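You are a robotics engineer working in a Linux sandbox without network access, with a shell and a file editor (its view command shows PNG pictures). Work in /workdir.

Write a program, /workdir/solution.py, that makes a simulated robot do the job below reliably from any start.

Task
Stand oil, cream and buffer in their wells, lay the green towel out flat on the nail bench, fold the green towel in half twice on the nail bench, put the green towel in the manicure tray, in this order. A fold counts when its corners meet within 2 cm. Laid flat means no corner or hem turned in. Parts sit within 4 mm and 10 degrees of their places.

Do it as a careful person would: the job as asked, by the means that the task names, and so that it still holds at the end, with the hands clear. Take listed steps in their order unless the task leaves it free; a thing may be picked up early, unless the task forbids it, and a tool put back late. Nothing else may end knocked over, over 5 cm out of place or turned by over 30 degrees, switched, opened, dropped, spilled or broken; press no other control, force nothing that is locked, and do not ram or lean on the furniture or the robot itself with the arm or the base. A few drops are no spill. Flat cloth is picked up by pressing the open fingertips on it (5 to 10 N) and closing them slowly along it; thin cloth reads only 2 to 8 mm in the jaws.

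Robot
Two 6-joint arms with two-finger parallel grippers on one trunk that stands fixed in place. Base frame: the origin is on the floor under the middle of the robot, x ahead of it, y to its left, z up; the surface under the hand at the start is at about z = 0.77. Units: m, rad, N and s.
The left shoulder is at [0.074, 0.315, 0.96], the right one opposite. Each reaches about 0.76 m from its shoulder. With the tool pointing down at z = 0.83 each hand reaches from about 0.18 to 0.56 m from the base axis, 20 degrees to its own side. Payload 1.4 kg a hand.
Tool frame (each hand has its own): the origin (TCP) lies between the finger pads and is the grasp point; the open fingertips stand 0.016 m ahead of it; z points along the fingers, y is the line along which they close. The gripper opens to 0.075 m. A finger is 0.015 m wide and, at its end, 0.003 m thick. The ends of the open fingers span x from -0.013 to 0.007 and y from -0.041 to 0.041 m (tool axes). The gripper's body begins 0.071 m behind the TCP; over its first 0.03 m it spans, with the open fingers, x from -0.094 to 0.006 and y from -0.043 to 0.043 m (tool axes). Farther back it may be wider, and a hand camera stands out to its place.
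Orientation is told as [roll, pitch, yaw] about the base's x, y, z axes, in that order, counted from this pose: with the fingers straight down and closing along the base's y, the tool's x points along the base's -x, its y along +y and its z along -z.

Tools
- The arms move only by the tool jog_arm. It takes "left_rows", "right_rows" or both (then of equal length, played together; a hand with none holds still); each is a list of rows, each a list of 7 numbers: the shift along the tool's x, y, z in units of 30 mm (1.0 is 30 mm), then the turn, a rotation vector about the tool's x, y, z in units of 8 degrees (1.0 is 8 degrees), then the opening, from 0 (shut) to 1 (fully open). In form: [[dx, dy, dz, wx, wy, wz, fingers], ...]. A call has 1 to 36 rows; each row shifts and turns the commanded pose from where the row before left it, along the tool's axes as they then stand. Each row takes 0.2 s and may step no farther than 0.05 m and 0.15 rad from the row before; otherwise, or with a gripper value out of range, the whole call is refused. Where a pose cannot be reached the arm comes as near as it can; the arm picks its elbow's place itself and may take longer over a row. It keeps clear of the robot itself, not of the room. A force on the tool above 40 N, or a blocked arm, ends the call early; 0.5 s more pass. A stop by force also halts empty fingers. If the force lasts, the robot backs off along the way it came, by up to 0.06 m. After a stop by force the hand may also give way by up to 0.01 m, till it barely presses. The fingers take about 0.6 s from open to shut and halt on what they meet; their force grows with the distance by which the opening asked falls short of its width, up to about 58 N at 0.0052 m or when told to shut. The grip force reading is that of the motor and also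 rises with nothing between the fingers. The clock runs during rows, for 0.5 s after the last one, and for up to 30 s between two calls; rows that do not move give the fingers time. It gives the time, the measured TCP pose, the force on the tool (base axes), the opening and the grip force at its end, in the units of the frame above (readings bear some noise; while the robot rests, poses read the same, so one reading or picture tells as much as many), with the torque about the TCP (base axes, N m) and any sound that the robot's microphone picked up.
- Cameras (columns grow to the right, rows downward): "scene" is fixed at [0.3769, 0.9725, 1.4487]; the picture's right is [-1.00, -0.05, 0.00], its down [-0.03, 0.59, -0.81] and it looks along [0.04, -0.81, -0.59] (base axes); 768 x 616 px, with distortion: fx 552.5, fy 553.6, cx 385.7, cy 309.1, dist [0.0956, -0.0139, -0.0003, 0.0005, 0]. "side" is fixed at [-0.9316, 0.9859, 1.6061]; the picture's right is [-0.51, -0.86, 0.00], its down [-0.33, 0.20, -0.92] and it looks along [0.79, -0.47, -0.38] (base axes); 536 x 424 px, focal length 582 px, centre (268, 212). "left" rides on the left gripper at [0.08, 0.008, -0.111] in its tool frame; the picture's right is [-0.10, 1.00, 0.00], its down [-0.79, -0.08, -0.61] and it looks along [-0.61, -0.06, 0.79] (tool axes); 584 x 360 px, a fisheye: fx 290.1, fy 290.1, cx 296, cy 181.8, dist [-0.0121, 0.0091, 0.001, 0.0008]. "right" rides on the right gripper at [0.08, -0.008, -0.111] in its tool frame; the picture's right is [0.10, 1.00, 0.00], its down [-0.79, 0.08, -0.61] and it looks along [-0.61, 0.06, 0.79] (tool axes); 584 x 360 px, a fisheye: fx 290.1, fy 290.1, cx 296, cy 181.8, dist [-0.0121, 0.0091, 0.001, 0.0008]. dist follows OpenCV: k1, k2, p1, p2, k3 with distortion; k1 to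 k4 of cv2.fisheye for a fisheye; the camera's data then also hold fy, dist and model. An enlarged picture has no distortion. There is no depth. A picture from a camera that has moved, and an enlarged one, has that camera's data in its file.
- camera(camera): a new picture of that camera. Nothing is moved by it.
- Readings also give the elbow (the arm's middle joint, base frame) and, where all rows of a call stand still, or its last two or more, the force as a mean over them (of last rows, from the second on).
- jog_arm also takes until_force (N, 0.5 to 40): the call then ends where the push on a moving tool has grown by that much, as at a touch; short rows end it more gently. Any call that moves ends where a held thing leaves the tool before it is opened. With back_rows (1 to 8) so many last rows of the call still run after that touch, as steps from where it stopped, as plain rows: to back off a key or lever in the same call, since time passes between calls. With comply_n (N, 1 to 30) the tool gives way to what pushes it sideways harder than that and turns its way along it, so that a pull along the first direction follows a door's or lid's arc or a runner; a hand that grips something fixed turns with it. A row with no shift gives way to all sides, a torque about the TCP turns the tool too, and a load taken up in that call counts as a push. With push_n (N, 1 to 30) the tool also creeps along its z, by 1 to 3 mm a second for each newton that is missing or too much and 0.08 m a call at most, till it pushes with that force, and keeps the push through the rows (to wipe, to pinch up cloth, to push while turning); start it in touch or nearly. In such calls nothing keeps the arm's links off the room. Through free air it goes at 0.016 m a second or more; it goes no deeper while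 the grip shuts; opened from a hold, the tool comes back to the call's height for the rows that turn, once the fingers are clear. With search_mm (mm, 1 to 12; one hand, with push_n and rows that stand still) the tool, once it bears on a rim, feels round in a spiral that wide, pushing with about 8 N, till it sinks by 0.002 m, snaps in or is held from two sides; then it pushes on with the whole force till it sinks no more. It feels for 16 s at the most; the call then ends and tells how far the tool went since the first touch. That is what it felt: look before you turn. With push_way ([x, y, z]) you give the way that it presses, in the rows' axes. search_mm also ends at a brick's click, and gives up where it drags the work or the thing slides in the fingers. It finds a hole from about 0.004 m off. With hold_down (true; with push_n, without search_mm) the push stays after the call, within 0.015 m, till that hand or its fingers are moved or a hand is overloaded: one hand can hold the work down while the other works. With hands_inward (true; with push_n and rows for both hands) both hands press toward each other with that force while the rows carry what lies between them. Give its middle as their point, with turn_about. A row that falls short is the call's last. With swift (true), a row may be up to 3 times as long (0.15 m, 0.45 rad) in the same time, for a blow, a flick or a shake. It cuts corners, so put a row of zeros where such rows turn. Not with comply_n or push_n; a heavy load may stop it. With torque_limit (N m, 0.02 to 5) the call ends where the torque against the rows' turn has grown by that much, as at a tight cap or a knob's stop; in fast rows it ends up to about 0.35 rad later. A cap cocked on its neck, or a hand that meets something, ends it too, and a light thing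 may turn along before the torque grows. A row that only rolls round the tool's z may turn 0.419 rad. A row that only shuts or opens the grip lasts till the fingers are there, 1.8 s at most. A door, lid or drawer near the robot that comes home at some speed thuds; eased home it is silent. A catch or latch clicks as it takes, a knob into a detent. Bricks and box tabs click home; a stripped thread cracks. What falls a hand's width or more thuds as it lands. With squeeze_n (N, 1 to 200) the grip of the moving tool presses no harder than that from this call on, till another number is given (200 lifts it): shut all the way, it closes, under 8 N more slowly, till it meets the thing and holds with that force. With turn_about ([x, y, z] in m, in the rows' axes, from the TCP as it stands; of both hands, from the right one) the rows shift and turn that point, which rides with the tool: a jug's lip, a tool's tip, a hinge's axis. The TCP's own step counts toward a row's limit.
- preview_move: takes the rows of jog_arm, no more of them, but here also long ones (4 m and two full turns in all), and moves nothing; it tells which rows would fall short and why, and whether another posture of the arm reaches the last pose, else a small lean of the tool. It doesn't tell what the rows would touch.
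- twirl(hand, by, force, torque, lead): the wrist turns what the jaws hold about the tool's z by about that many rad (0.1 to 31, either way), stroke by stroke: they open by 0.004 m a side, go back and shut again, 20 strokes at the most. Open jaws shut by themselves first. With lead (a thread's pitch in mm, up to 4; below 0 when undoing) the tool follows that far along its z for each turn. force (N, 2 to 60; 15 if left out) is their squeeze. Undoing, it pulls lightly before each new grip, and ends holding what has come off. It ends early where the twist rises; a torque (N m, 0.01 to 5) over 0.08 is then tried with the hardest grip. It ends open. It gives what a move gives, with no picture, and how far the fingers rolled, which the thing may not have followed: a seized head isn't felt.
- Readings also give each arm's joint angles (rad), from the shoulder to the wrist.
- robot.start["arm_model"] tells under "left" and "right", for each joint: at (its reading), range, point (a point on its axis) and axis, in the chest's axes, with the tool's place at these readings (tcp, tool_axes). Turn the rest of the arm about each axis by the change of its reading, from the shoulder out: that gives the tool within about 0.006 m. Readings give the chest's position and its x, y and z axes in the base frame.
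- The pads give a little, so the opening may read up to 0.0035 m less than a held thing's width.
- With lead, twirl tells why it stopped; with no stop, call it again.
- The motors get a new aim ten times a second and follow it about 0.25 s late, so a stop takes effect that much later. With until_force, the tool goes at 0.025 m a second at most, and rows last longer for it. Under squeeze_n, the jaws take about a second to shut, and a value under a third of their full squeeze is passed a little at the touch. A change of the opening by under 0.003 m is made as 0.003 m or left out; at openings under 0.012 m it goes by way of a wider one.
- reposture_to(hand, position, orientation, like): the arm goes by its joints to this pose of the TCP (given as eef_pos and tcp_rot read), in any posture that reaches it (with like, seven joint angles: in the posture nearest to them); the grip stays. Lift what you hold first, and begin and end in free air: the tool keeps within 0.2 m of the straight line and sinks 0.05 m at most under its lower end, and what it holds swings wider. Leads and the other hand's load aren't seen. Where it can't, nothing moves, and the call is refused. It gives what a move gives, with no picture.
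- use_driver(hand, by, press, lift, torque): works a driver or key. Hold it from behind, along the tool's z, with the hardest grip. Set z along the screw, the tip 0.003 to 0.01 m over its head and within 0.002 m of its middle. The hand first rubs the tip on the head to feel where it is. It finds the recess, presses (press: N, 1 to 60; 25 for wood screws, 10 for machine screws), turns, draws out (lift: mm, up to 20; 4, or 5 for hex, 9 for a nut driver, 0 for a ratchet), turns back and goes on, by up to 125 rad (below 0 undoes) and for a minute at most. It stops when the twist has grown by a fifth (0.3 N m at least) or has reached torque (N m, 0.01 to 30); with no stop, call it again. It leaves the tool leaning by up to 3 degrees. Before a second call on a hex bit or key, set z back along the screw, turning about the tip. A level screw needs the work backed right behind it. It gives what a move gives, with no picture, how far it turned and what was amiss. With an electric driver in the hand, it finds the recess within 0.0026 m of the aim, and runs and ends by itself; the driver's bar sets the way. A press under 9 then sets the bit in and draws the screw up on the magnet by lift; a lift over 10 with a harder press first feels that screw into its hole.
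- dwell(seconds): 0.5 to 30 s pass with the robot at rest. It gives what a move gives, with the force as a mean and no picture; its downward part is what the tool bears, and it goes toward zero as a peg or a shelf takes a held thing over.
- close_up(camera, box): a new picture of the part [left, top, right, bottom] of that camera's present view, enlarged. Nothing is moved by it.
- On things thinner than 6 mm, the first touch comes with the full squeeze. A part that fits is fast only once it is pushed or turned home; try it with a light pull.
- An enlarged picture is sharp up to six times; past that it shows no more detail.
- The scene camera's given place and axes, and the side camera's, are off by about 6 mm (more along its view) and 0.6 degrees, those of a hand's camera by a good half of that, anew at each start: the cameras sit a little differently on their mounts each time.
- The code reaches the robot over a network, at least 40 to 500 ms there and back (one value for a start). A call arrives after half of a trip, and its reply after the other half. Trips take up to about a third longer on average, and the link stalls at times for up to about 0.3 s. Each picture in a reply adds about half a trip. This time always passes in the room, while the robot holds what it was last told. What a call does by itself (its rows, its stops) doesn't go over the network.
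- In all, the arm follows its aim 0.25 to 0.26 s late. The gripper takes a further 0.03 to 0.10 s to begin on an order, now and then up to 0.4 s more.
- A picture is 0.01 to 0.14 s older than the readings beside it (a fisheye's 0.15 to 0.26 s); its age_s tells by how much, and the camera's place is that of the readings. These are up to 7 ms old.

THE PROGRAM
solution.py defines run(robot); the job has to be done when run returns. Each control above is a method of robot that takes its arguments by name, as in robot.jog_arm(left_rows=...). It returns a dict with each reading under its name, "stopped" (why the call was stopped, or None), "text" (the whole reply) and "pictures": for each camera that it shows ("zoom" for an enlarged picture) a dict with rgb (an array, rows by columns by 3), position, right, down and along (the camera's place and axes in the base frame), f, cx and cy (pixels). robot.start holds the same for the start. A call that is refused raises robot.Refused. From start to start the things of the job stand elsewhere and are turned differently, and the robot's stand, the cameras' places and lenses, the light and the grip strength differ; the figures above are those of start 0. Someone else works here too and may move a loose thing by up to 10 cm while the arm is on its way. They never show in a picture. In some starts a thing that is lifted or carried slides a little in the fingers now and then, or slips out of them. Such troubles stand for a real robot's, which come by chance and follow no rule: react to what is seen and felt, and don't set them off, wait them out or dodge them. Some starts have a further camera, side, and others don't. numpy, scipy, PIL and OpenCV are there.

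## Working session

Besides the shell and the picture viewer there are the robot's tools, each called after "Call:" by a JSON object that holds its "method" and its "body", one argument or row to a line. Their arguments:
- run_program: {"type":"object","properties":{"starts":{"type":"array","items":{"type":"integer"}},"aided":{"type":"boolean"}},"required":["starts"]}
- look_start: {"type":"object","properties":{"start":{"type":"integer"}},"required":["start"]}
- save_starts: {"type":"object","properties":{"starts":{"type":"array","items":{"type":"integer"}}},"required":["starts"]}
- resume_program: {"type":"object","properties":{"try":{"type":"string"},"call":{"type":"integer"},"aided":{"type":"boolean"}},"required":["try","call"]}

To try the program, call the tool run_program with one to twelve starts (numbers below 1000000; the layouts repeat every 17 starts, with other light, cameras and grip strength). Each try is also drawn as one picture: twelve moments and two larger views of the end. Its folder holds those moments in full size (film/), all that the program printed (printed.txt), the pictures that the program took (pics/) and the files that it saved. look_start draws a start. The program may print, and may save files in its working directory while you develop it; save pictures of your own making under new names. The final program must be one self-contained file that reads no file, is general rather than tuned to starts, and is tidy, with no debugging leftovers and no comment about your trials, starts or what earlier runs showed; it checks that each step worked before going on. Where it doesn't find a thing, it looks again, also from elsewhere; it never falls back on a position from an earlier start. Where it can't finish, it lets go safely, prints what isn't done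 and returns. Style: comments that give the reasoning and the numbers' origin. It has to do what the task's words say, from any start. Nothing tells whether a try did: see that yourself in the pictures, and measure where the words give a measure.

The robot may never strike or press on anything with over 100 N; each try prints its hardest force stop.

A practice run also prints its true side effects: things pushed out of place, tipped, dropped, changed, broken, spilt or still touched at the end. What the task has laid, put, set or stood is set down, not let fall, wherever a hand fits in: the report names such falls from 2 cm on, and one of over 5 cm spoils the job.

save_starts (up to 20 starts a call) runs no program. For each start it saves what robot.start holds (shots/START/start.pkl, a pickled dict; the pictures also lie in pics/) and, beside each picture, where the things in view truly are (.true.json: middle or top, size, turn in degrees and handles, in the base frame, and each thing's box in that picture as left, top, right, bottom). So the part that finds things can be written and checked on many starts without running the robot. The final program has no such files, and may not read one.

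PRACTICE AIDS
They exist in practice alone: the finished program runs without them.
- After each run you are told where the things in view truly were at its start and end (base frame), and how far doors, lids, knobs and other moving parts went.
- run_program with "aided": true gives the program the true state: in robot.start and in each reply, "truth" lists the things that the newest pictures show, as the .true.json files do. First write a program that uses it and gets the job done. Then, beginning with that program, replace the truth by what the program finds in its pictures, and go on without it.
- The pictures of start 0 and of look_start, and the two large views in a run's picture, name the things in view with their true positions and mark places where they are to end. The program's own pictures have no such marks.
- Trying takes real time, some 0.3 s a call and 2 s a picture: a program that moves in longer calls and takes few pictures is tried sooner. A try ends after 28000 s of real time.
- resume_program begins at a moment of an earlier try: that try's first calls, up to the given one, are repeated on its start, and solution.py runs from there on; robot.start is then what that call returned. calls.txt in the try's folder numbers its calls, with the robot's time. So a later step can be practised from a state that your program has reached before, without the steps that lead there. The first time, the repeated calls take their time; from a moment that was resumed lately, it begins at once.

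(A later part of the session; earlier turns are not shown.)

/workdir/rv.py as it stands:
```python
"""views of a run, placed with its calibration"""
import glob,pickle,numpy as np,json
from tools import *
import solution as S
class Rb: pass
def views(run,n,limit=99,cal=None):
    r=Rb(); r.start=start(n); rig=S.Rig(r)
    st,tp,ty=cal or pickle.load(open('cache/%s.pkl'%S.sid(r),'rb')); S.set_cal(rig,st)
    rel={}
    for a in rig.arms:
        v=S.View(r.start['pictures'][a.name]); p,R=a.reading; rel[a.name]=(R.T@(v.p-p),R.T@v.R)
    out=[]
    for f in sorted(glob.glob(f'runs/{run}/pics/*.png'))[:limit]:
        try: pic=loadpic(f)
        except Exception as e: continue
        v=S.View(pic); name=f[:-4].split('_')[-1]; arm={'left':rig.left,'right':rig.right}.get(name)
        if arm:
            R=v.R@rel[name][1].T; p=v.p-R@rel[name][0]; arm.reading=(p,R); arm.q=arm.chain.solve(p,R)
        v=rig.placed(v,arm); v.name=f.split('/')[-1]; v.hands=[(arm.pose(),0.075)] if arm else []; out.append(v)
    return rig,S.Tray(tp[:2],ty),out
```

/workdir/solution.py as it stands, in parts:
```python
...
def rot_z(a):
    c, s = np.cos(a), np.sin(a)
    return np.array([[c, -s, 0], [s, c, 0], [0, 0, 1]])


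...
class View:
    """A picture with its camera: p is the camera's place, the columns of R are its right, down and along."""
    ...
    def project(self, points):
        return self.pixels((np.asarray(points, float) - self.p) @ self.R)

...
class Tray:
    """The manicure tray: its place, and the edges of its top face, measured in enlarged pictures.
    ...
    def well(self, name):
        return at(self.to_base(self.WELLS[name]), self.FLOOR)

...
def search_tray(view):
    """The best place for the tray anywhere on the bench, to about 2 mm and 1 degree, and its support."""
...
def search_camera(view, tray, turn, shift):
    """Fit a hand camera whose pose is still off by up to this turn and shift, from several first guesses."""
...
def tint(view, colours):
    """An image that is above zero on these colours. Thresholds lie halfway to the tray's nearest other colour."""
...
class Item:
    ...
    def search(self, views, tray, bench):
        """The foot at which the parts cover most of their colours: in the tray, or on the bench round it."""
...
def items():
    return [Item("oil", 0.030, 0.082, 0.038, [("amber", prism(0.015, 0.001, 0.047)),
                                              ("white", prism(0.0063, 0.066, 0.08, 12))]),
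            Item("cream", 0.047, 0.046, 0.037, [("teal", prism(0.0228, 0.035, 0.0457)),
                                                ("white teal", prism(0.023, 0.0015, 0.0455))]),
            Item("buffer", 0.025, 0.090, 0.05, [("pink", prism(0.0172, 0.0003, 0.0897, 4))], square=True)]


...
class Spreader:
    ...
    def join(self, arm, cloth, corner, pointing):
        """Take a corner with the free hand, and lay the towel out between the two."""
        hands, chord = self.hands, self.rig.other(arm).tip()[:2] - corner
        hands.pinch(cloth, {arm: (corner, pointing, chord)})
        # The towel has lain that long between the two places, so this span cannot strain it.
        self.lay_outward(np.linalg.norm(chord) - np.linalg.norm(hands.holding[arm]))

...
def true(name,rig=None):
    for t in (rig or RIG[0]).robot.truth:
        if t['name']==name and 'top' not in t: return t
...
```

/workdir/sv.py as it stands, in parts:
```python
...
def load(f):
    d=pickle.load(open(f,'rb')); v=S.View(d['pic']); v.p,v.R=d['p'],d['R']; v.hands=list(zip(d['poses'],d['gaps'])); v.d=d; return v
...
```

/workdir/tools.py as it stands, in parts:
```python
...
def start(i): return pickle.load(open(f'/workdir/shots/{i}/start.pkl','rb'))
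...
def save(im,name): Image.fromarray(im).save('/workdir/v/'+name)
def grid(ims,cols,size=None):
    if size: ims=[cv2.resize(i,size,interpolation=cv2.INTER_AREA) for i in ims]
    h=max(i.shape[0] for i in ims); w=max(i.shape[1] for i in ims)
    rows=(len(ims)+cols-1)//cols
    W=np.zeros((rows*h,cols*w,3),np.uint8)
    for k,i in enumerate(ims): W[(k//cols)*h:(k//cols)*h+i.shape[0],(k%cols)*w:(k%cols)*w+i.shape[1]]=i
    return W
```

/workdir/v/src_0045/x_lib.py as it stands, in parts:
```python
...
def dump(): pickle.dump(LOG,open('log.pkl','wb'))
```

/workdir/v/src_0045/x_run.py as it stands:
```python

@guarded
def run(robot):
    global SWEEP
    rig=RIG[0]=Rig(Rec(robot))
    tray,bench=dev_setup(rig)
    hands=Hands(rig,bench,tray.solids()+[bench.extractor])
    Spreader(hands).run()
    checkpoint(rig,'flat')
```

```bash
cd /workdir; cat src/m_main.py src/x_dev.py src/x_run.py
```

```text
# ------------------------------------------------------------------------------------------------ the job

STEPS = ["oil, cream and buffer stood in their wells", "the towel laid out flat", "the towel folded twice",
         "the towel put in the tray"]


def job(robot):
    rig, done, hands = Rig(robot), [], None
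    RIG[0] = rig  #DEV
    try:
        tray, views = calibrate(rig)
        bench = Bench(views, tray)
        for arm in rig.arms:
            arm.fence[1] = bench.mirror_end
        dev_gauge(rig, tray, bench)  #DEV
        stander = Stander(rig, tray, bench)
        stander.run()
        done.append("stood")
        checkpoint(rig, 'stood')  #DEV
        standing = [item.solid() for item in stander.items]
        hands = Hands(rig, bench, [bench.extractor] + stander.tray.solids() + standing)
        Folder(hands, stander.tray, standing).run(done)
        # Whatever has left its well in the meantime is stood there again.
        done.remove("stood")
        stander.run()
        done.append("stood")
    except (Trouble, robot.Refused) as trouble:
        log('TROUBLE', trouble)
        print("Stopped:", trouble)
    try:
        if hands:
            hands.put_down()
        rig.park()
    except (Trouble, robot.Refused) as trouble:
        print("The hands could not be drawn back:", trouble)
    missing = [step for step, key in zip(STEPS, ("stood", "flat", "folded", "in the tray")) if key not in done]
    print("Not done: " + "; ".join(missing) if missing else "The job is done.")

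# ---- development only
import pickle, time, os
np.set_printoptions(precision=4,suppress=True,linewidth=200)
RIG=[None]; LOG=[]; T0=time.time(); D=np.radians
def log(*a):
    r=RIG[0]
    with open('log.txt','a') as f: print('%6.1f %4d #%d'%(r.reply.get('time',0) if r else 0,time.time()-T0,r.robot.n if r else 0),*a,file=f)
def mm(v): return np.round(np.asarray(v)*1000,1)
def true(name,rig=None):
    for t in (rig or RIG[0]).robot.truth:
        if t['name']==name and 'top' not in t: return t
def keep(name,obj): pickle.dump(obj,open(name+'.pkl','wb'))
def cal_state(rig): return [(a.offset,a.shift,a.mount_turn,a.mount_shift) for a in rig.arms],rig.scene_turn,rig.scene_shift
def set_cal(rig,st):
    for a,s in zip(rig.arms,st[0]): a.offset,a.shift,a.mount_turn,a.mount_shift=s
    rig.scene_turn,rig.scene_shift=st[1:]
class Rec:
    """counts calls, keeps the truth and the readings"""
    def __init__(s,robot,start=None,n=0):
        s.r=robot; s.start=start or robot.start; s.n=n; s.Refused=robot.Refused; s.truth=robot.start.get('truth',[]); s.rows=[]
    def __getattr__(s,name):
        f=getattr(s.r,name)
        def call(**k):
            r=f(**k); s.n+=1
            if r.get('truth'):
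                new={(t['name'],'top' in t) for t in r['truth']}
                s.truth=list(r['truth'])+[t for t in s.truth if (t['name'],'top' in t) not in new]
            return r
        return call
def sid(robot):
    p=np.array(robot.start['pictures']['scene']['position']); return '%s'%('_'.join('%.4f'%v for v in p))
def checkpoint(rig,tag,**extra):
    st={k:v for k,v in rig.robot.start.items()}
    keep('ck_'+tag,dict(start=st,n=rig.robot.n,cal=cal_state(rig),cmd=[(a.command,a.grip) for a in rig.arms],**extra)); log('checkpoint',tag)
def resumed(robot,path):
    d=pickle.load(open(path,'rb')); rig=RIG[0]=Rig(Rec(robot,d['start'],d['n'])); set_cal(rig,d['cal'])
    now=robot.start if 'left_eef_pos' in robot.start else rig.robot.dwell(seconds=0.5)
    rig.take(now)
    for a,c in zip(rig.arms,d['cmd']):
        a.command,a.grip=c if c[0] is not None else (a.q+a.SAG,c[1])
    return rig,d
def variant(name):
    k=0
    while True:
        try: os.close(os.open('/workdir/cache/var_%s_%d'%(name,k),os.O_CREAT|os.O_EXCL)); return k
        except FileExistsError: k+=1
def dev_setup(rig):
    """calibrate, or take it from the cache of this very start (development only)"""
    key='/workdir/cache/c_%s.pkl'%sid(rig.robot)
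    if os.path.exists(key):
        st,tp,ty,bd,fence=pickle.load(open(key,'rb')); set_cal(rig,st); log('cached'); tray=Tray(tp[:2],ty)
        bench=Bench.__new__(Bench); bench.__dict__.update(bd); bench.extractor=Solid.__new__(Solid); bench.extractor.__dict__.update(bd['extractor'])
        for a in rig.arms: a.fence=fence
        bench.tray_side=tray.box(0)[:,1].min()
    else:
        tray,views=calibrate(rig); bench=Bench(views,tray)
        for a in rig.arms: a.fence[1]=bench.mirror_end
        data=pickle.dumps((cal_state(rig),tray.p,tray.yaw,dict(bench.__dict__,extractor=bench.extractor.__dict__),rig.left.fence)); open(key,'wb').write(data)
    dev_gauge(rig,tray,bench,False)
    return tray,bench
def dev_gauge(rig,tray,bench,save=True):
    if save: open('/workdir/cache/c_%s.pkl'%sid(rig.robot),'wb').write(pickle.dumps((cal_state(rig),tray.p,tray.yaw,dict(bench.__dict__,extractor=bench.extractor.__dict__),rig.left.fence)))
    T=true('manicure tray'); top=[t for t in rig.robot.truth if t['name']=='nail bench']
    if T and top:
        turn=wrap(tray.yaw-D(T['yaw'])); GAUGE[:]=[rot_z(turn),tray.p-rot_z(turn)@at(T['centre'][:2],tray.p[2])]
        top=gauge(top[0]['top'])
        log('bench edge',mm(bench.edge-top[0]+0.215),'middle',mm(bench.middle-top[1]),'mirror',mm(bench.mirror_end-top[1]-0.26),'gauge %.1f'%np.degrees(turn))
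GAUGE=[np.eye(3),np.zeros(3)]
def gauge(p): return np.asarray(p)@GAUGE[0].T+GAUGE[1]
def off_corner(xy): return np.linalg.norm(corners()[:,:2]-xy,axis=1).min() if true('green towel') else -1
_look=Rig.look
def look(self,arm=None,at_points=None):
    import sys
    return keepview(_look(self,arm,at_points),TAG.pop() if TAG else sys._getframe(1).f_code.co_name.strip('<>'))
Rig.look=look; TAG=[]
def corners(rig=None): return gauge(true('green towel',rig)['own_corners'])
def tw():
    t=true('green towel')
    return (str(np.round(corners()*1000-[0,0,770]).astype(int).tolist())+' open %.2f top %.3f'%(t['lies_open'],t['top_z'])+str({k:v for k,v in t.items() if k not in('name','centre','corners','top_z','own_corners','lies_open','box')} or '')) if t else ''
def keepview(v,tag):
    rig=RIG[0]; LOG.append(0)
    pickle.dump(dict(tag=tag,cam=v.arm.name if v.arm else 'scene',pic=v.picture,p=v.p,R=v.R,towel=true('green towel'),poses=[a.pose() for a in rig.arms],gaps=[a.gap for a in rig.arms],gauge=list(GAUGE)),open('s%03d_%s.pkl'%(len(LOG),tag),'wb')); return v
def snap(rig,tag,arm=None,pts=None):
    if SNAP: TAG.append(tag); rig.look(arm,pts)
    return ''
SNAP=False
def resume_any(robot,n,call=0):
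    st=pickle.load(open('/workdir/shots/%d/start.pkl'%n,'rb')); rig=RIG[0]=Rig(Rec(robot,st,call)); rig.tray,rig.bench=dev_setup(rig)
    rig.take(rig.robot.dwell(seconds=0.5))
    for a in rig.arms: a.command=a.q+a.SAG; a.grip=0.0 if a.gap<0.016 else min(a.gap/0.075,1)
    return rig

NAMES={'oil':'cuticle oil','cream':'hand cream','buffer':'nail buffer'}
def true_foot(item):
    t=true(NAMES[item.name]); return gauge(t['centre'])-[0,0,item.height/2] if t else None
def off_item(item):
    t=true(NAMES[item.name])
    if not t or item.foot is None: return None
    return list(mm(item.foot-true_foot(item)))+([round(np.degrees(wrap(item.yaw-heading(GAUGE[0][:,0])-D(t['yaw']),np.pi/2)),1)] if item.square else [])
def snap_item(rig,item,held):
    if not true(NAMES[item.name]): return ''
    snap(rig,'held',rig.left); p,R=rig.left.pose(); t=true(NAMES[item.name])
    return 'true-model %s %s'%(mm(true_foot(item)-p-R@held[0]),{k:v for k,v in t.items() if k not in('name','centre','size','box')})
SWEEP=1; TMAX=900

def guarded(f):
    def run(robot):
        try: f(robot)
        except Trouble as t:
            import traceback; log('TROUBLE',t,[f.name for f in traceback.extract_tb(t.__traceback__)][2:]); print('trouble',t)
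        except Exception as e:
            import traceback; open('log.txt','a').write(traceback.format_exc()); print('CRASH',repr(e)[:150])
        log('end')
    return run

def keep_sight(item,views,foot,axes,tray):
    LOG.append(0); t=true(NAMES[item.name])
    keep('g%03d_%s'%(len(LOG),item.name),dict(name=item.name,views=[dict(pic=v.picture,p=v.p,R=v.R,hands=v.hands) for v in views],foot=foot,axes=axes,tray=(tray.p,tray.yaw),true=true_foot(item),t=t)); return ''

def pairs():
    if not true('green towel'): return ''
    C=corners(); return 'pairs '+' '.join('%d%d:%s'%(a,b,np.round(1000*(C[a]-C[b])).astype(int).tolist()) for a,b in itertools.combinations(range(4),2) if dist(C[a],C[b])<0.1)

@guarded
def run(robot):
    job(Rec(robot))
```

```bash
cd /workdir; cat lg.py sv.py fake.py | cut -c1-260; python3 lg.py 036 17,31,44,32,20,22 'flat\?' 2>/dev/null | cut -c1-200 | head -40; grep -h "flat?" runs/036*/log.txt | cut -c1-200; nproc
```

```text
import sys,re,glob
def short(l):
    l=re.sub(r'np\.(float|int)64\((.*?)\)',r'\2',l.rstrip()); l=re.sub(r'array\((.*?)\)',r'\1',l)
    l=re.sub(r"\{'box.*",'',l)
    if not FULL: l=re.sub(r'\[\[.*?\]\] ','',l)
    l=re.sub(r' +',' ',l); return l
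FULL='-f' in sys.argv
a=[x for x in sys.argv[1:] if x!='-f']
pat=a[2] if len(a)>2 else '.'
for s in a[1].split(','):
  for f in sorted(glob.glob('runs/%s_start%s/log.txt'%(a[0],s))):
    print('==',f[5:-8])
    for l in open(f):
        if re.search(pat,l): l=short(l).split(' ',3 if l[0]==' ' else 2); print(l[1] if l[0]=='' else l[0],l[-1][:230])
import glob,pickle,numpy as np,cv2
from tools import *
import solution as S
def load(f):
    d=pickle.load(open(f,'rb')); v=S.View(d['pic']); v.p,v.R=d['p'],d['R']; v.hands=list(zip(d['poses'],d['gaps'])); v.d=d; return v
def top(v,low=(0.22,-0.42),high=(0.75,0.35),step=0.0015):
    plan=S.Plan(low,high,step); return plan,plan.draw(v,np.where(v.hidden()[...,None],0,v.rgb).astype(np.uint8),0.773)
def cloth_im(c,low=(0.22,-0.5),high=(0.8,0.35)):
    "top view of a Cloth: nearest camera's colours, unseen blue, outline red; up = +x, left = +y"
    P=c.plan; im=np.zeros(P.shape+(3,),np.uint8); near=np.full(P.shape,np.inf)
    for v in c.views:
        ok=np.isfinite(P.draw(v,np.where(v.hidden(),np.float32('nan'),np.float32(0)),c.z,np.nan)); d=np.where(ok,np.linalg.norm(P.xy-v.p[:2],axis=-1),np.inf)
        im[d<near]=P.draw(v,v.rgb,c.z)[d<near]; near=np.minimum(near,d)
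    im[c.unseen]=(0,0,90); ij=np.round((c.outline-P.low)/P.step).astype(int); im[ij[:,0],ij[:,1]]=(255,0,0)
    a=((np.array(low)-P.low)/P.step).astype(int); b=((np.array(high)-P.low)/P.step).astype(int)
    return im[a[0]:b[0],a[1]:b[1]][::-1,::-1].copy()
"""A stand-in robot for dry runs: ideal kinematics, no physics. Pictures show a fixed green polygon."""
import sys, pickle, json, numpy as np, cv2, os
from scipy.spatial.transform import Rotation
import solution as S
GAP=[0.0045]
class Fake:
    class Refused(Exception): pass
    def __init__(s,i,poly=None):
        s.start=pickle.load(open(f'/workdir/shots/{i}/start.pkl','rb'))
        s.truth=json.load(open(f'/workdir/shots/{i}/pics/000_scene.true.json'))['things']; s.start['truth']=s.truth
        s.arms={n:S.Arm(n,s.start) for n in S.HANDS}; s.cmd={n:a.reading for n,a in s.arms.items()}
        s.pose=dict(s.cmd); s.gap={n:0.075 for n in S.HANDS}; s.t=0; s.poly=poly; s.rel={}; s.trace=[]
        for n in S.HANDS:
            v=S.View(s.start['pictures'][n]); p,R=s.cmd[n]; s.rel[n]=(R.T@(v.p-p),R.T@v.R)
    def reply(s,**k):
        r=dict(stopped=None,time=s.t,truth=s.truth,**k)
        for n,(p,R) in s.pose.items():
            ch=s.arms[n].chain; q=ch.solve(p,R); a=np.zeros(7); a[ch.USED]=(q-ch.zero)*ch.sign
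            r.update({n+'_eef_pos':list(p),n+'_tcp_rot':list(Rotation.from_matrix(R@S.DOWN.T).as_euler('xyz')),n+'_joint angles':list(a),n+'_opening':s.gap[n],n+'_contact_force':[0,0,0],n+'_moment':[0,0,0]})
        return r
    def jog_arm(s,**k):
        for n in S.HANDS:
            rows=k.get(n+'_rows')
            if not rows: continue
            assert len(rows)<=36
            ch=s.arms[n].chain; q=ch.solve(*s.pose[n])
            for r in rows:
                p,R=s.cmd[n]; assert np.linalg.norm(r[:3])*0.03<=0.05 and np.linalg.norm(r[3:6])*np.radians(8)<=0.15 and 0<=r[6]<=1,r
                s.cmd[n]=(p+R@np.array(r[:3])*0.03,R@S.rot_vec(np.radians(8)*np.array(r[3:6])))
                c=ch.solve(*s.cmd[n])-S.Arm.SAG; q=np.clip(q,c-S.Arm.PLAY,c+S.Arm.PLAY)
                p,R=ch.pose(q); p[2]+=max(0,0.773-(p+R@S.TIP)[2]); s.pose[n]=(p,R); s.gap[n]=max(GAP[0],r[6]*0.075); s.trace.append((n,p,R,s.gap[n]))
        s.t+=0.2*max(len(k.get(n+'_rows') or []) for n in S.HANDS)+0.7
        return s.reply()
    def dwell(s,seconds): s.t+=seconds; return s.reply()
    def shot(s,n):
        pic=dict(s.start['pictures'][n])
        if n!='scene':
            p,R=s.pose[n]; pic['position']=p+R@s.rel[n][0]; pic['right'],pic['down'],pic['along']=(R@s.rel[n][1]).T
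        v=S.View(pic); im=np.empty_like(v.rgb); im[:]=(200,150,90)
        P=np.concatenate([np.linspace(a,b,30) for a,b in zip(s.poly,np.roll(s.poly,-1,0))]); 
        cv2.fillPoly(im,[(np.clip(v.project(np.c_[P,np.full(len(P),0.773)]),-3e3,3e3)*16).astype(np.int32)],(80,130,80),cv2.LINE_AA,4); pic['rgb']=im; return pic
    def camera(s,camera): return dict(pictures={camera:s.shot(camera)},truth=s.truth)
    def close_up(s,camera,box): return dict(pictures={'zoom':s.shot(camera)},truth=s.truth)
def go(i,fn=None):
    d='/tmp/fk%d'%i; os.makedirs(d,exist_ok=True); os.chdir(d); os.system('rm -f '+d+'/*')
    f=Fake(i); b=[t for t in f.truth if t['name']=='nail bench'][0]['top']; tr=[t for t in f.truth if t['name']=='manicure tray'][0]
    e=b[0]-0.215; m=min((tr['centre'][1]-0.145+b[1]-0.26)/2,b[1]-0.02)
    f.poly=np.array([[e+0.02,m-0.2],[e+0.29,m-0.2],[e+0.29,m+0.2],[e+0.02,m+0.2]])
    S.keepview=lambda v,t:v; S.SNAP=False
    rig=S.RIG[0]=S.Rig(S.Rec(f)); tray=S.Tray(tr['centre'][:2],np.radians(tr['yaw'])); B=S.Bench.__new__(S.Bench); B.edge,B.middle,B.mirror_end,B.tray_side=e,m,b[1]+0.26,tray.box(0)[:,1].min()
    B.extractor=S.Solid([e+0.33,b[1]-0.41],0.845,(0.11,0.153))
    for a in rig.arms: a.fence=np.array([tray.p[0]+0.158,B.mirror_end])
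    its=S.items()
    for it in its: it.foot,it.yaw=tray.well(it.name),tray.yaw
    hands=S.Hands(rig,B,[B.extractor]+tray.solids()+[it.solid() for it in its]); f.tray=tray; S.track_tray=lambda rig,tray:(rig.park(),(tray,None))[1]; S.checkpoint=lambda *a,**k:0; S.true=lambda *a:None
    fn(f,hands)
    for nm,so in (('ext',hands.solids[:1]),('tray',hands.solids[1:5]),('items',hands.solids[5:])):
        cl=min((round(1000*S.clearance(S.hand_points(p,R,g),so)),n[0],np.round(p-B.place(0,0),2).tolist()) for n,p,R,g in f.trace[::2])
        if cl[0]<20: print(' ',nm,cl,end='')
    print('  time',round(f.t))
def step(name,fn,*a):
    try: return fn(*a)
    except S.Trouble as t:
        import traceback; print('  ',name,repr(t),[(f.name,f.lineno) for f in traceback.extract_tb(t.__traceback__)][1:])
def rect(x0,x1,y0,y1): return np.array([[x0,y0],[x1,y0],[x1,y1],[x0,y1]])
def spread(f,h):
    sp=S.Spreader(h); L,R=h.rig.arms; P=f.poly; B=h.bench; pl=lambda *uv: np.array([B.place(u,v)[:2] for u,v in uv])
    c=step('insp',sp.inspect); print('  flat',sp.is_flat(c),end=''); hem=sp.near_hem(c); step('near',h.pinch,c,hem)
    step('out',sp.lay_outward,0.36); step('in',sp.lay_inward,0.3)
    drag=sp.drag; lay=sp.lay_outward
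    def d():
        r=drag(); g=R.tip()[:2]; f.poly=np.array([g+[-0.02,-0.02],g+[0.03,-0.02],g+[0.13,0.33],g+[0.07,0.42],g+[0.0,0.36]]); return r
    def l(span):
        lay(span); f.poly=pl((0.3,0.2),(0.06,0.08),(0.3,-0.19))
    sp.drag=d; sp.lay_outward=l
    for k in range(3):
        f.poly=pl((0.05,0.05),(0.05,-0.1),(0.22,-0.12),(0.2,0.08)); c=sp.inspect(); step('corner',sp.take_corner,c); step('open',sp.open_out); h.put_down()
    step('corner',sp.take_corner,sp.inspect()); h.carry({R:[(B.place(0.1,0,0.4),None)]}); h.put_down()
def fold(f,h):
    GAP[0]=0.008
    fo=S.Folder(h,f.tray,h.solids[-3:]); c=step('insp',fo.see_flat); marks=[len(f.trace)]
    step('f1',fo.first_fold,c); marks.append(len(f.trace)); x,y=fo.home
    f.poly=rect(x-0.075,x+0.07,y-0.207,y+0.207); c=fo.see_strip(); step('f2',fo.second_fold,c); marks.append(len(f.trace))
    f.poly=rect(x-0.075,x+0.07,y-0.207,y-0.0); fo.packet=np.array([x,y-0.1]); c=fo.see_packet()
    step('tray',fo.into_tray,c); marks.append(len(f.trace))
    x,y=f.tray.to_base(f.tray.OPEN_MIDDLE)[:2]; f.poly=rect(x-0.07,x+0.07,y-0.135,y+0.07); c=step('see',fo.see_packet)
    if c: print(' in',fo.in_tray(c),end=''); step('again',fo.into_tray,c)
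    print('  lean',[[round(np.degrees(fn([np.arccos(-R[2,2]) for n,p,R,g in f.trace[a:b] if g<0.01] or [0]))) for fn in (min,max)] for a,b in zip(marks,marks[1:])],[l.split('way in')[1].strip() for l in open('log.txt') if 'way in' in l],end='')
EXP=int(os.environ.get('EXP',0))
if __name__=='__main__':
    for i in map(int,sys.argv[2:]): print('start',i,end=''); go(i,globals()[sys.argv[1]])
== 036_start17
== 036_start31
530.1 #274 flat? [471. 1.4 411. 262.2] [ 16.5 255.4 23.7 13.7] area 1.001
== 036_start44
== 036_start32
675.5 #307 flat? [390.3 251.7 408.1 252.9] [18.8 8.3 28.2 25.1] area 1.005
748.0 #344 flat? [401.6 237.6 459.8 0.8] [ 8.7 8.1 33.1 270.9] area 0.932
== 036_start20
== 036_start22
454.1 #289 flat? [405.7 0.6 465.2 266.2] [ 30.6 33.3 263.8 23.1] area 0.955
542.6 #346 flat? [390. 250. 409.2 227.4] [11.1 26.2 2.9 17.2] area 0.922
724.4 #451 flat? [387.5 232.1 416. 239.1] [ 8. 22.9 23.5 18.1] area 0.935
850.8 #527 flat? [381.1 247. 410.8 259.4] [13.3 20.7 34.7 16.9] area 1.003
 454.1 1886 #289 flat? [405.7   0.6 465.2 266.2] [ 30.6  33.3 263.8  23.1] area 0.955
 542.6 2368 #346 flat? [390.  250.  409.2 227.4] [11.1 26.2  2.9 17.2] area 0.922
 724.4 3478 #451 flat? [387.5 232.1 416.  239.1] [ 8.  22.9 23.5 18.1] area 0.935
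 850.8 4170 #527 flat? [381.1 247.  410.8 259.4] [13.3 20.7 34.7 16.9] area 1.003
 530.1 2541 #274 flat? [471.    1.4 411.  262.2] [ 16.5 255.4  23.7  13.7] area 1.001
 675.5 3046 #307 flat? [390.3 251.7 408.1 252.9] [18.8  8.3 28.2 25.1] area 1.005
 748.0 3414 #344 flat? [401.6 237.6 459.8   0.8] [  8.7   8.1  33.1 270.9] area 0.932
2
```

```bash
cd /workdir; ls runs | tr '\n' ' '; echo; grep -h "survey" runs/036*/log.txt | cut -c1-330 | head -40; cat t_items.py | head -40
```

```text
002_start0 004_start0 004_start2 004_start4 004_start8 005_start4 005_start8 006_start10 006_start7 007_start12 007_start15 007_start2 007_start4 007_start7 007_start8 008_start8 009_start0 009_start1 009_start10 009_start11 009_start12 009_start14 009_start15 009_start2 009_start3 009_start4 009_start7 009_start8 010_start8 011_start0 011_start1 011_start10 011_start15 011_start2 011_start3 012_start0 012_start1 012_start10 012_start2 013_start0 013_start1 013_start10 013_start2 014_start10 014_start27 015_start0 015_start1 015_start10 015_start12 015_start2 015_start3 016_start1 016_start10 016_start15 016_start2 017_start1 017_start10 017_start12 017_start15 017_start2 017_start3 018_start0 018_start1 018_start10 018_start12 018_start15 018_start2 018_start3 018_start8 019_start12 020_start12 021_start12 022_start12 023_start12 024_start12 025_start12 026_start12 027_start12 028_start12 029_start12 030_start12 031_start12 032_start12 033_start12 034_start12 035_start12 036_start17 036_start20 036_start22 036_start31 036_start32 036_start44 
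  48.3  156 #21 survey [('oil', np.float64(0.35), [np.float64(-168.3), np.float64(156.4), np.float64(0.0)]), ('cream', np.float64(0.6), [np.float64(-0.2), np.float64(-1.4), np.float64(0.0)]), ('buffer', np.float64(0.57), [np.float64(-0.1), np.float64(0.7), np.float64(0.0), np.float64(6.9)])]
 101.2  333 #57 survey [('oil', np.float64(0.37), [np.float64(-168.1), np.float64(156.5), np.float64(0.0)]), ('cream', np.float64(0.52), [np.float64(0.5), np.float64(0.4), np.float64(0.0)]), ('buffer', np.float64(0.58), [np.float64(0.4), np.float64(1.3), np.float64(0.0), np.float64(-11.5)])]
 172.5  559 #108 survey [('oil', np.float64(0.35), [np.float64(-168.0), np.float64(156.5), np.float64(0.0)]), ('cream', np.float64(0.48), [np.float64(0.3), np.float64(0.3), np.float64(0.0)]), ('buffer', np.float64(0.6), [np.float64(-1.2), np.float64(0.6), np.float64(0.0), np.float64(-2.3)])]
  47.3  157 #21 survey [('oil', np.float64(0.47), [np.float64(-0.3), np.float64(0.4), np.float64(0.0)]), ('cream', np.float64(0.64), [np.float64(0.5), np.float64(1.6), np.float64(0.0)]), ('buffer', np.float64(0.82), [np.float64(-0.1), np.float64(1.1), np.float64(0.0), np.float64(0.5)])]
  58.7  190 #25 survey [('oil', np.float64(0.5), [np.float64(-0.6), np.float64(0.6), np.float64(0.0)]), ('cream', np.float64(0.68), [np.float64(0.5), np.float64(1.6), np.float64(0.0)]), ('buffer', np.float64(0.84), [np.float64(-0.0), np.float64(1.1), np.float64(0.0), np.float64(0.7)])]
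  71.3  226 #29 survey [('oil', np.float64(0.52), [np.float64(-0.5), np.float64(0.4), np.float64(0.0)]), ('cream', np.float64(0.64), [np.float64(0.5), np.float64(1.8), np.float64(0.0)]), ('buffer', np.float64(0.83), [np.float64(-0.1), np.float64(1.0), np.float64(0.0), np.float64(0.3)])]
  83.9  262 #33 survey [('oil', np.float64(0.49), [np.float64(-0.6), np.float64(0.6), np.float64(0.0)]), ('cream', np.float64(0.64), [np.float64(0.4), np.float64(1.8), np.float64(0.0)]), ('buffer', np.float64(0.85), [np.float64(-0.1), np.float64(1.2), np.float64(0.0), np.float64(0.4)])]
  96.0  297 #37 survey [('oil', np.float64(0.53), [np.float64(-0.5), np.float64(0.6), np.float64(0.0)]), ('cream', np.float64(0.66), [np.float64(0.6), np.float64(1.7), np.float64(0.0)]), ('buffer', np.float64(0.83), [np.float64(-0.0), np.float64(1.0), np.float64(0.0), np.float64(0.7)])]
 107.2  330 #41 survey [('oil', np.float64(0.52), [np.float64(-0.6), np.float64(0.5), np.float64(0.0)]), ('cream', np.float64(0.65), [np.float64(0.5), np.float64(1.9), np.float64(0.0)]), ('buffer', np.float64(0.83), [np.float64(-0.1), np.float64(1.0), np.float64(0.0), np.float64(0.7)])]
  47.0  156 #21 survey [('oil', np.float64(0.35), [np.float64(-0.5), np.float64(-0.3), np.float64(0.0)]), ('cream', np.float64(0.57), [np.float64(-0.5), np.float64(-0.1), np.float64(0.0)]), ('buffer', np.float64(0.85), [np.float64(0.0), np.float64(0.0), np.float64(0.0), np.float64(0.9)])]
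 101.7  348 #57 survey [('oil', np.float64(0.28), [np.float64(-0.3), np.float64(0.3), np.float64(0.0)]), ('cream', np.float64(0.58), [np.float64(-0.4), np.float64(-0.2), np.float64(0.0)]), ('buffer', np.float64(0.88), [np.float64(0.0), np.float64(0.2), np.float64(0.0), np.float64(1.0)])]
 162.8  558 #101 survey [('oil', np.float64(0.3), [np.float64(-0.3), np.float64(0.4), np.float64(0.0)]), ('cream', np.float64(0.49), [np.float64(-0.7), np.float64(-0.5), np.float64(0.0)]), ('buffer', np.float64(0.91), [np.float64(-0.1), np.float64(0.3), np.float64(0.0), np.float64(0.6)])]
 259.8  864 #184 survey [('oil', np.float64(0.29), [np.float64(-1.1), np.float64(0.3), np.float64(0.0)]), ('cream', np.float64(0.48), [np.float64(-0.8), np.float64(-1.0), np.float64(0.0)]), ('buffer', np.float64(0.59), [np.float64(-0.3), np.float64(0.0), np.float64(0.0), np.float64(-2.0)])]
  50.5  163 #21 survey [('oil', np.float64(0.33), [np.float64(-149.5), np.float64(-173.9), np.float64(0.0)]), ('cream', np.float64(0.49), [np.float64(0.5), np.float64(0.0), np.float64(0.0)]), ('buffer', np.float64(0.78), [np.float64(-0.2), np.float64(0.6), np.float64(0.0), np.float64(2.8)])]
  99.6  331 #50 survey [('oil', np.float64(0.33), [np.float64(-149.5), np.float64(-174.0), np.float64(0.0)]), ('cream', np.float64(0.57), [np.float64(0.0), np.float64(-1.4), np.float64(0.0)]), ('buffer', np.float64(0.76), [np.float64(-0.1), np.float64(0.6), np.float64(0.0), np.float64(3.8)])]
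 155.1  507 #86 survey [('oil', np.float64(0.38), [np.float64(-1.2), np.float64(0.6), np.float64(0.0)]), ('cream', np.float64(0.57), [np.float64(-0.1), np.float64(-1.6), np.float64(0.0)]), ('buffer', np.float64(0.82), [np.float64(-0.6), np.float64(-1.0), np.float64(0.0), np.float64(3.7)])]
  53.2  166 #21 survey [('oil', np.float64(0.39), [np.float64(-0.4), np.float64(-0.4), np.float64(0.0)]), ('cream', np.float64(0.59), [np.float64(0.3), np.float64(0.7), np.float64(0.0)]), ('buffer', np.float64(0.79), [np.float64(0.1), np.float64(-0.1), np.float64(0.0), np.float64(-0.0)])]
 114.7  376 #53 survey [('oil', np.float64(0.3), [np.float64(-0.5), np.float64(-0.6), np.float64(0.0)]), ('cream', np.float64(0.62), [np.float64(0.4), np.float64(0.9), np.float64(0.0)]), ('buffer', np.float64(0.88), [np.float64(0.2), np.float64(-0.1), np.float64(0.0), np.float64(-0.1)])]
 164.3  523 #77 survey [('oil', np.float64(0.25), [np.float64(-0.5), np.float64(-0.6), np.float64(0.0)]), ('cream', np.float64(0.58), [np.float64(-0.5), np.float64(0.6), np.float64(0.0)]), ('buffer', np.float64(0.9), [np.float64(0.1), np.float64(0.1), np.float64(0.0), np.float64(0.1)])]
 177.2  556 #81 survey [('oil', np.float64(0.38), [np.float64(-0.9), np.float64(1.7), np.float64(0.0)]), ('cream', np.float64(0.58), [np.float64(-0.5), np.float64(0.6), np.float64(0.0)]), ('buffer', np.float64(0.9), [np.float64(0.1), np.float64(0.1), np.float64(0.0), np.float64(0.1)])]
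 269.5  832 #139 survey [('oil', np.float64(0.23), [np.float64(-0.9), np.float64(1.7), np.float64(0.0)]), ('cream', np.float64(0.48), [np.float64(-0.9), np.float64(-0.1), np.float64(0.0)]), ('buffer', np.float64(0.53), [np.float64(0.1), np.float64(-1.3), np.float64(0.0), np.float64(-0.3)])]
 283.1  867 #143 survey [('oil', np.float64(0.33), [np.float64(-0.8), np.float64(3.8), np.float64(0.0)]), ('cream', np.float64(0.48), [np.float64(-0.9), np.float64(-0.1), np.float64(0.0)]), ('buffer', np.float64(0.53), [np.float64(0.1), np.float64(-1.3), np.float64(0.0), np.float64(-0.3)])]
  52.3  171 #21 survey [('oil', np.float64(0.4), [np.float64(-1.6), np.float64(-0.8), np.float64(0.0)]), ('cream', np.float64(0.49), [np.float64(-1.0), np.float64(-0.1), np.float64(0.0)]), ('buffer', np.float64(0.86), [np.float64(-0.9), np.float64(0.4), np.float64(0.0), np.float64(0.3)])]
 106.9  348 #51 survey [('oil', np.float64(0.25), [np.float64(-161.1), np.float64(-166.8), np.float64(0.0)]), ('cream', np.float64(0.53), [np.float64(-0.6), np.float64(0.2), np.float64(0.0)]), ('buffer', np.float64(0.94), [np.float64(-0.9), np.float64(0.8), np.float64(0.0), np.float64(-0.1)])]
 120.0  390 #55 survey [('oil', np.float64(0.29), [np.float64(-0.4), np.float64(0.2), np.float64(0.0)]), ('cream', np.float64(0.53), [np.float64(-0.6), np.float64(0.2), np.float64(0.0)]), ('buffer', np.float64(0.94), [np.float64(-0.9), np.float64(0.8), np.float64(0.0), np.float64(-0.1)])]
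 177.8  547 #90 survey [('oil', np.float64(0.3), [np.float64(-0.7), np.float64(-0.3), np.float64(0.0)]), ('cream', np.float64(0.3), [np.float64(-22.2), np.float64(94.1), np.float64(0.0)]), ('buffer', np.float64(0.77), [np.float64(-0.6), np.float64(0.4), np.float64(0.0), np.float64(0.0)])]
from rv import *
import time
ims=[]; E={}
for n in (0,1,3,10,11,14):
    rig,tray,V=views('009_start%d'%n,n,12); T=truth(n); B=S.Bench(V[4:12],tray); t=T['manicure tray']
    turn=S.wrap(tray.yaw-np.radians(t['yaw'])); G=lambda c:tray.p[:2]+S.rot_z(turn)[:2,:2]@(np.array(c[:2])-t['centre'][:2])
    for v in V[5:9]:
        if v.arm is None: S.fit_camera(v,tray)
        im=cv2.resize(v.rgb,None,fx=3,fy=3,interpolation=cv2.INTER_CUBIC); row=[]; UV=[]
        for it,k in zip(S.items(),('cuticle oil','hand cream','nail buffer')):
            ok=it.locate(v,tray,B); c=G(T[k]['centre'])
            row.append('%s %.2f %s %s'%(it.name,it.share,np.round((it.foot[:2]-c)*1e3,1) if ok else '-','%.1f'%np.degrees(S.wrap(it.yaw-turn-np.radians(T[k]['yaw']),np.pi/2)) if it.square and ok else ''))
            for _,sh in it.parts:
                uv=v.project((it.foot if ok else S.at(c,0.776))+sh@S.rot_z(it.yaw).T)*3+1; UV+=list(uv); cv2.polylines(im,[cv2.convexHull(uv.astype(np.int32))],True,(0,255,0) if ok else (255,0,0),1)
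        print(n,v.name[4:-4],' | '.join(row))
        UV=np.array(UV); c=(UV.min(0)+UV.max(0))/2; h=np.ptp(UV,axis=0).max()*0.55
        if v.arm is None: ims.append(cv2.warpAffine(im,np.array([[300/h,0,300-c[0]*300/h],[0,300/h,250-c[1]*300/h]]),(600,500),flags=cv2.INTER_AREA))
save(grid(ims,3),'a.png')
```

```bash
cd /workdir; cat > t_set.py <<'EOF'
"""test set for finding items: (scene zoom, hand view, tray, true feet)"""
import glob,pickle,re,numpy as np,cv2,sys
import solution as S, sv
def pairs():
    out=[]
    for d in sorted(glob.glob('runs/01[235]_*')+glob.glob('runs/023_*')+glob.glob('runs/036_*')):
        fs=sorted(glob.glob(d+'/s[0-9]*.pkl'))
        for a,b in zip(fs,fs[1:]):
            if a.endswith('track_tray.pkl') and b.endswith('_look.pkl'): out.append((a,b))
    return out
if __name__=='__main__':
    import json
    S.log=lambda *a:0
    P=pairs(); print(len(P)); data=[]
    for a,b in P:
        n=int(re.search(r'start(\d+)',a).group(1)); va,vb=sv.load(a),sv.load(b)
        T={t['name']:t for t in json.load(open('shots/%d/pics/000_scene.true.json'%(n if n<23 or n in(27,28,34,35,36,44) else n%17)))['things'] if 'top' not in t}
        import os
        g=va.d.get('gauge')
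        tr,sup=S.search_tray(vb)
        cnt=S.search_camera(vb,tr,0.02,0.004)[0]; c2=S.search_camera(va,tr,0.012,0.01)[0]
        data.append((a,n,va,vb,tr.p,tr.yaw)); print(a,round(sup,2),cnt,c2,flush=True)
    pickle.dump([(a,n,[dict(pic=v.picture,p=v.p,R=v.R,hands=v.hands) for v in (va,vb)],p,y) for a,n,va,vb,p,y in data],open('cache/itemset.pkl','wb'))
EOF
time python3 t_set.py 2>&1 | awk '{printf "%s %s %s %s | ", substr($1,6,17),$2,$3,$4}'
```

```text
    | 015_start3/s016_t 0.65 267 422 | 015_start3/s022_t 0.51 232 384 | 015_start3/s025_t 0.5 228 389 | 015_start3/s028_t 0.49 225 388 | 015_start3/s031_t 0.54 236 390 | 015_start3/s034_t 0.5 219 396 | 015_start3/s037_t 0.52 233 390 | 023_start12/s001_ 0.69 330 506 | 023_start12/s007_ 0.66 323 484 | 023_start12/s009_ 0.68 301 484 | 023_start12/s018_ 0.56 289 423 | 023_start12/s024_ 0.51 261 396 | 023_start12/s026_ 0.49 246 393 | 036_start17/s010_ 0.69 243 468 | 036_start17/s016_ 0.59 235 407 | 036_start17/s025_ 0.53 215 384 | 036_start20/s010_ 0.77 442 494 | 036_start20/s012_ 0.76 431 500 | 036_start20/s014_ 0.73 418 495 | 036_start20/s016_ 0.77 439 495 | 036_start20/s018_ 0.81 444 495 | 036_start20/s020_ 0.71 394 498 | 036_start22/s010_ 0.69 348 502 | 036_start22/s016_ 0.65 343 477 | 036_start22/s025_ 0.5 268 415 | 036_start22/s034_ 0.45 246 393 | 036_start31/s010_ 0.74 376 436 | 036_start31/s016_ 0.62 323 374 | 036_start31/s022_ 0.58 284 346 | 036_start32/s010_ 0.68 344 430 | 036_start32/s016_ 0.68 358 392 | 036_start32/s022_ 0.5 254 344 | 036_start32/s024_ 0.65 312 355 | 036_start32/s033_ 0.49 258 337 | 036_start32/s035_ 0.51 261 336 | 036_start44/s010_ 0.8 341 479 | 036_start44/s016_ 0.75 330 449 | 036_start44/s018_ 0.78 317 448 | 036_start44/s026_ 0.79 380 422 | 
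real	1m36.942s
user	1m35.999s
sys	0m1.919s
```

```bash
cd /workdir; cat > t_set2.py <<'EOF'
import pickle,numpy as np,cv2,sys,json,itertools
import solution as S
from tools import *
S.log=lambda *a:0
def sets():
    for a,n,vs,p,y in pickle.load(open('cache/itemset.pkl','rb')):
        V=[]
        for d in vs:
            v=S.View(d['pic']); v.p,v.R,v.hands=d['p'],d['R'],d['hands']; V.append(v)
        yield a[5:-20],n,V,S.Tray(p[:2],y)
def cover(item,view,foot,sunk,colours,shape):
    pts=foot+np.maximum(shape,[-1,-1,sunk])@S.rot_z(item.yaw).T
    m=np.zeros(view.rgb.shape[:2],np.uint8); cv2.fillConvexPoly(m,cv2.convexHull(view.project(pts).astype(np.int32)),1)
    t=S.tint(view,colours)[m>0]; return np.mean(t>0) if len(t) else 0
if __name__=='__main__':
    ims=[]
    for name,n,V,tray in sets():
        it=S.items()[0]; w=tray.well('oil')
        cv=[cover(it,v,w,0.016,c,s) for v in V for c,s in it.parts]
        row=[]
        for v in V:
            uv=v.project(w+[0,0,0.04]); px=np.linalg.norm(v.p-w)/v.f[0]; h=0.055/px
            im=cv2.warpAffine(v.rgb,np.array([[45/h,0,45-uv[0]*45/h],[0,45/h,45-uv[1]*45/h]]),(90,90),flags=cv2.INTER_AREA); row.append(im)
        im=np.vstack([np.hstack(row),np.zeros((24,180,3),np.uint8)]); cv2.putText(im,name[:11],(2,100),0,0.33,(255,255,255)); cv2.putText(im,' '.join('%.2f'%c for c in cv),(2,111),0,0.36,(255,255,0)); ims.append(im)
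    print(len(ims)); save(grid(ims,8),'a.png')
EOF
time python3 t_set2.py
```

```text
39
real	0m11.503s
user	0m10.313s
sys	0m1.236s
```

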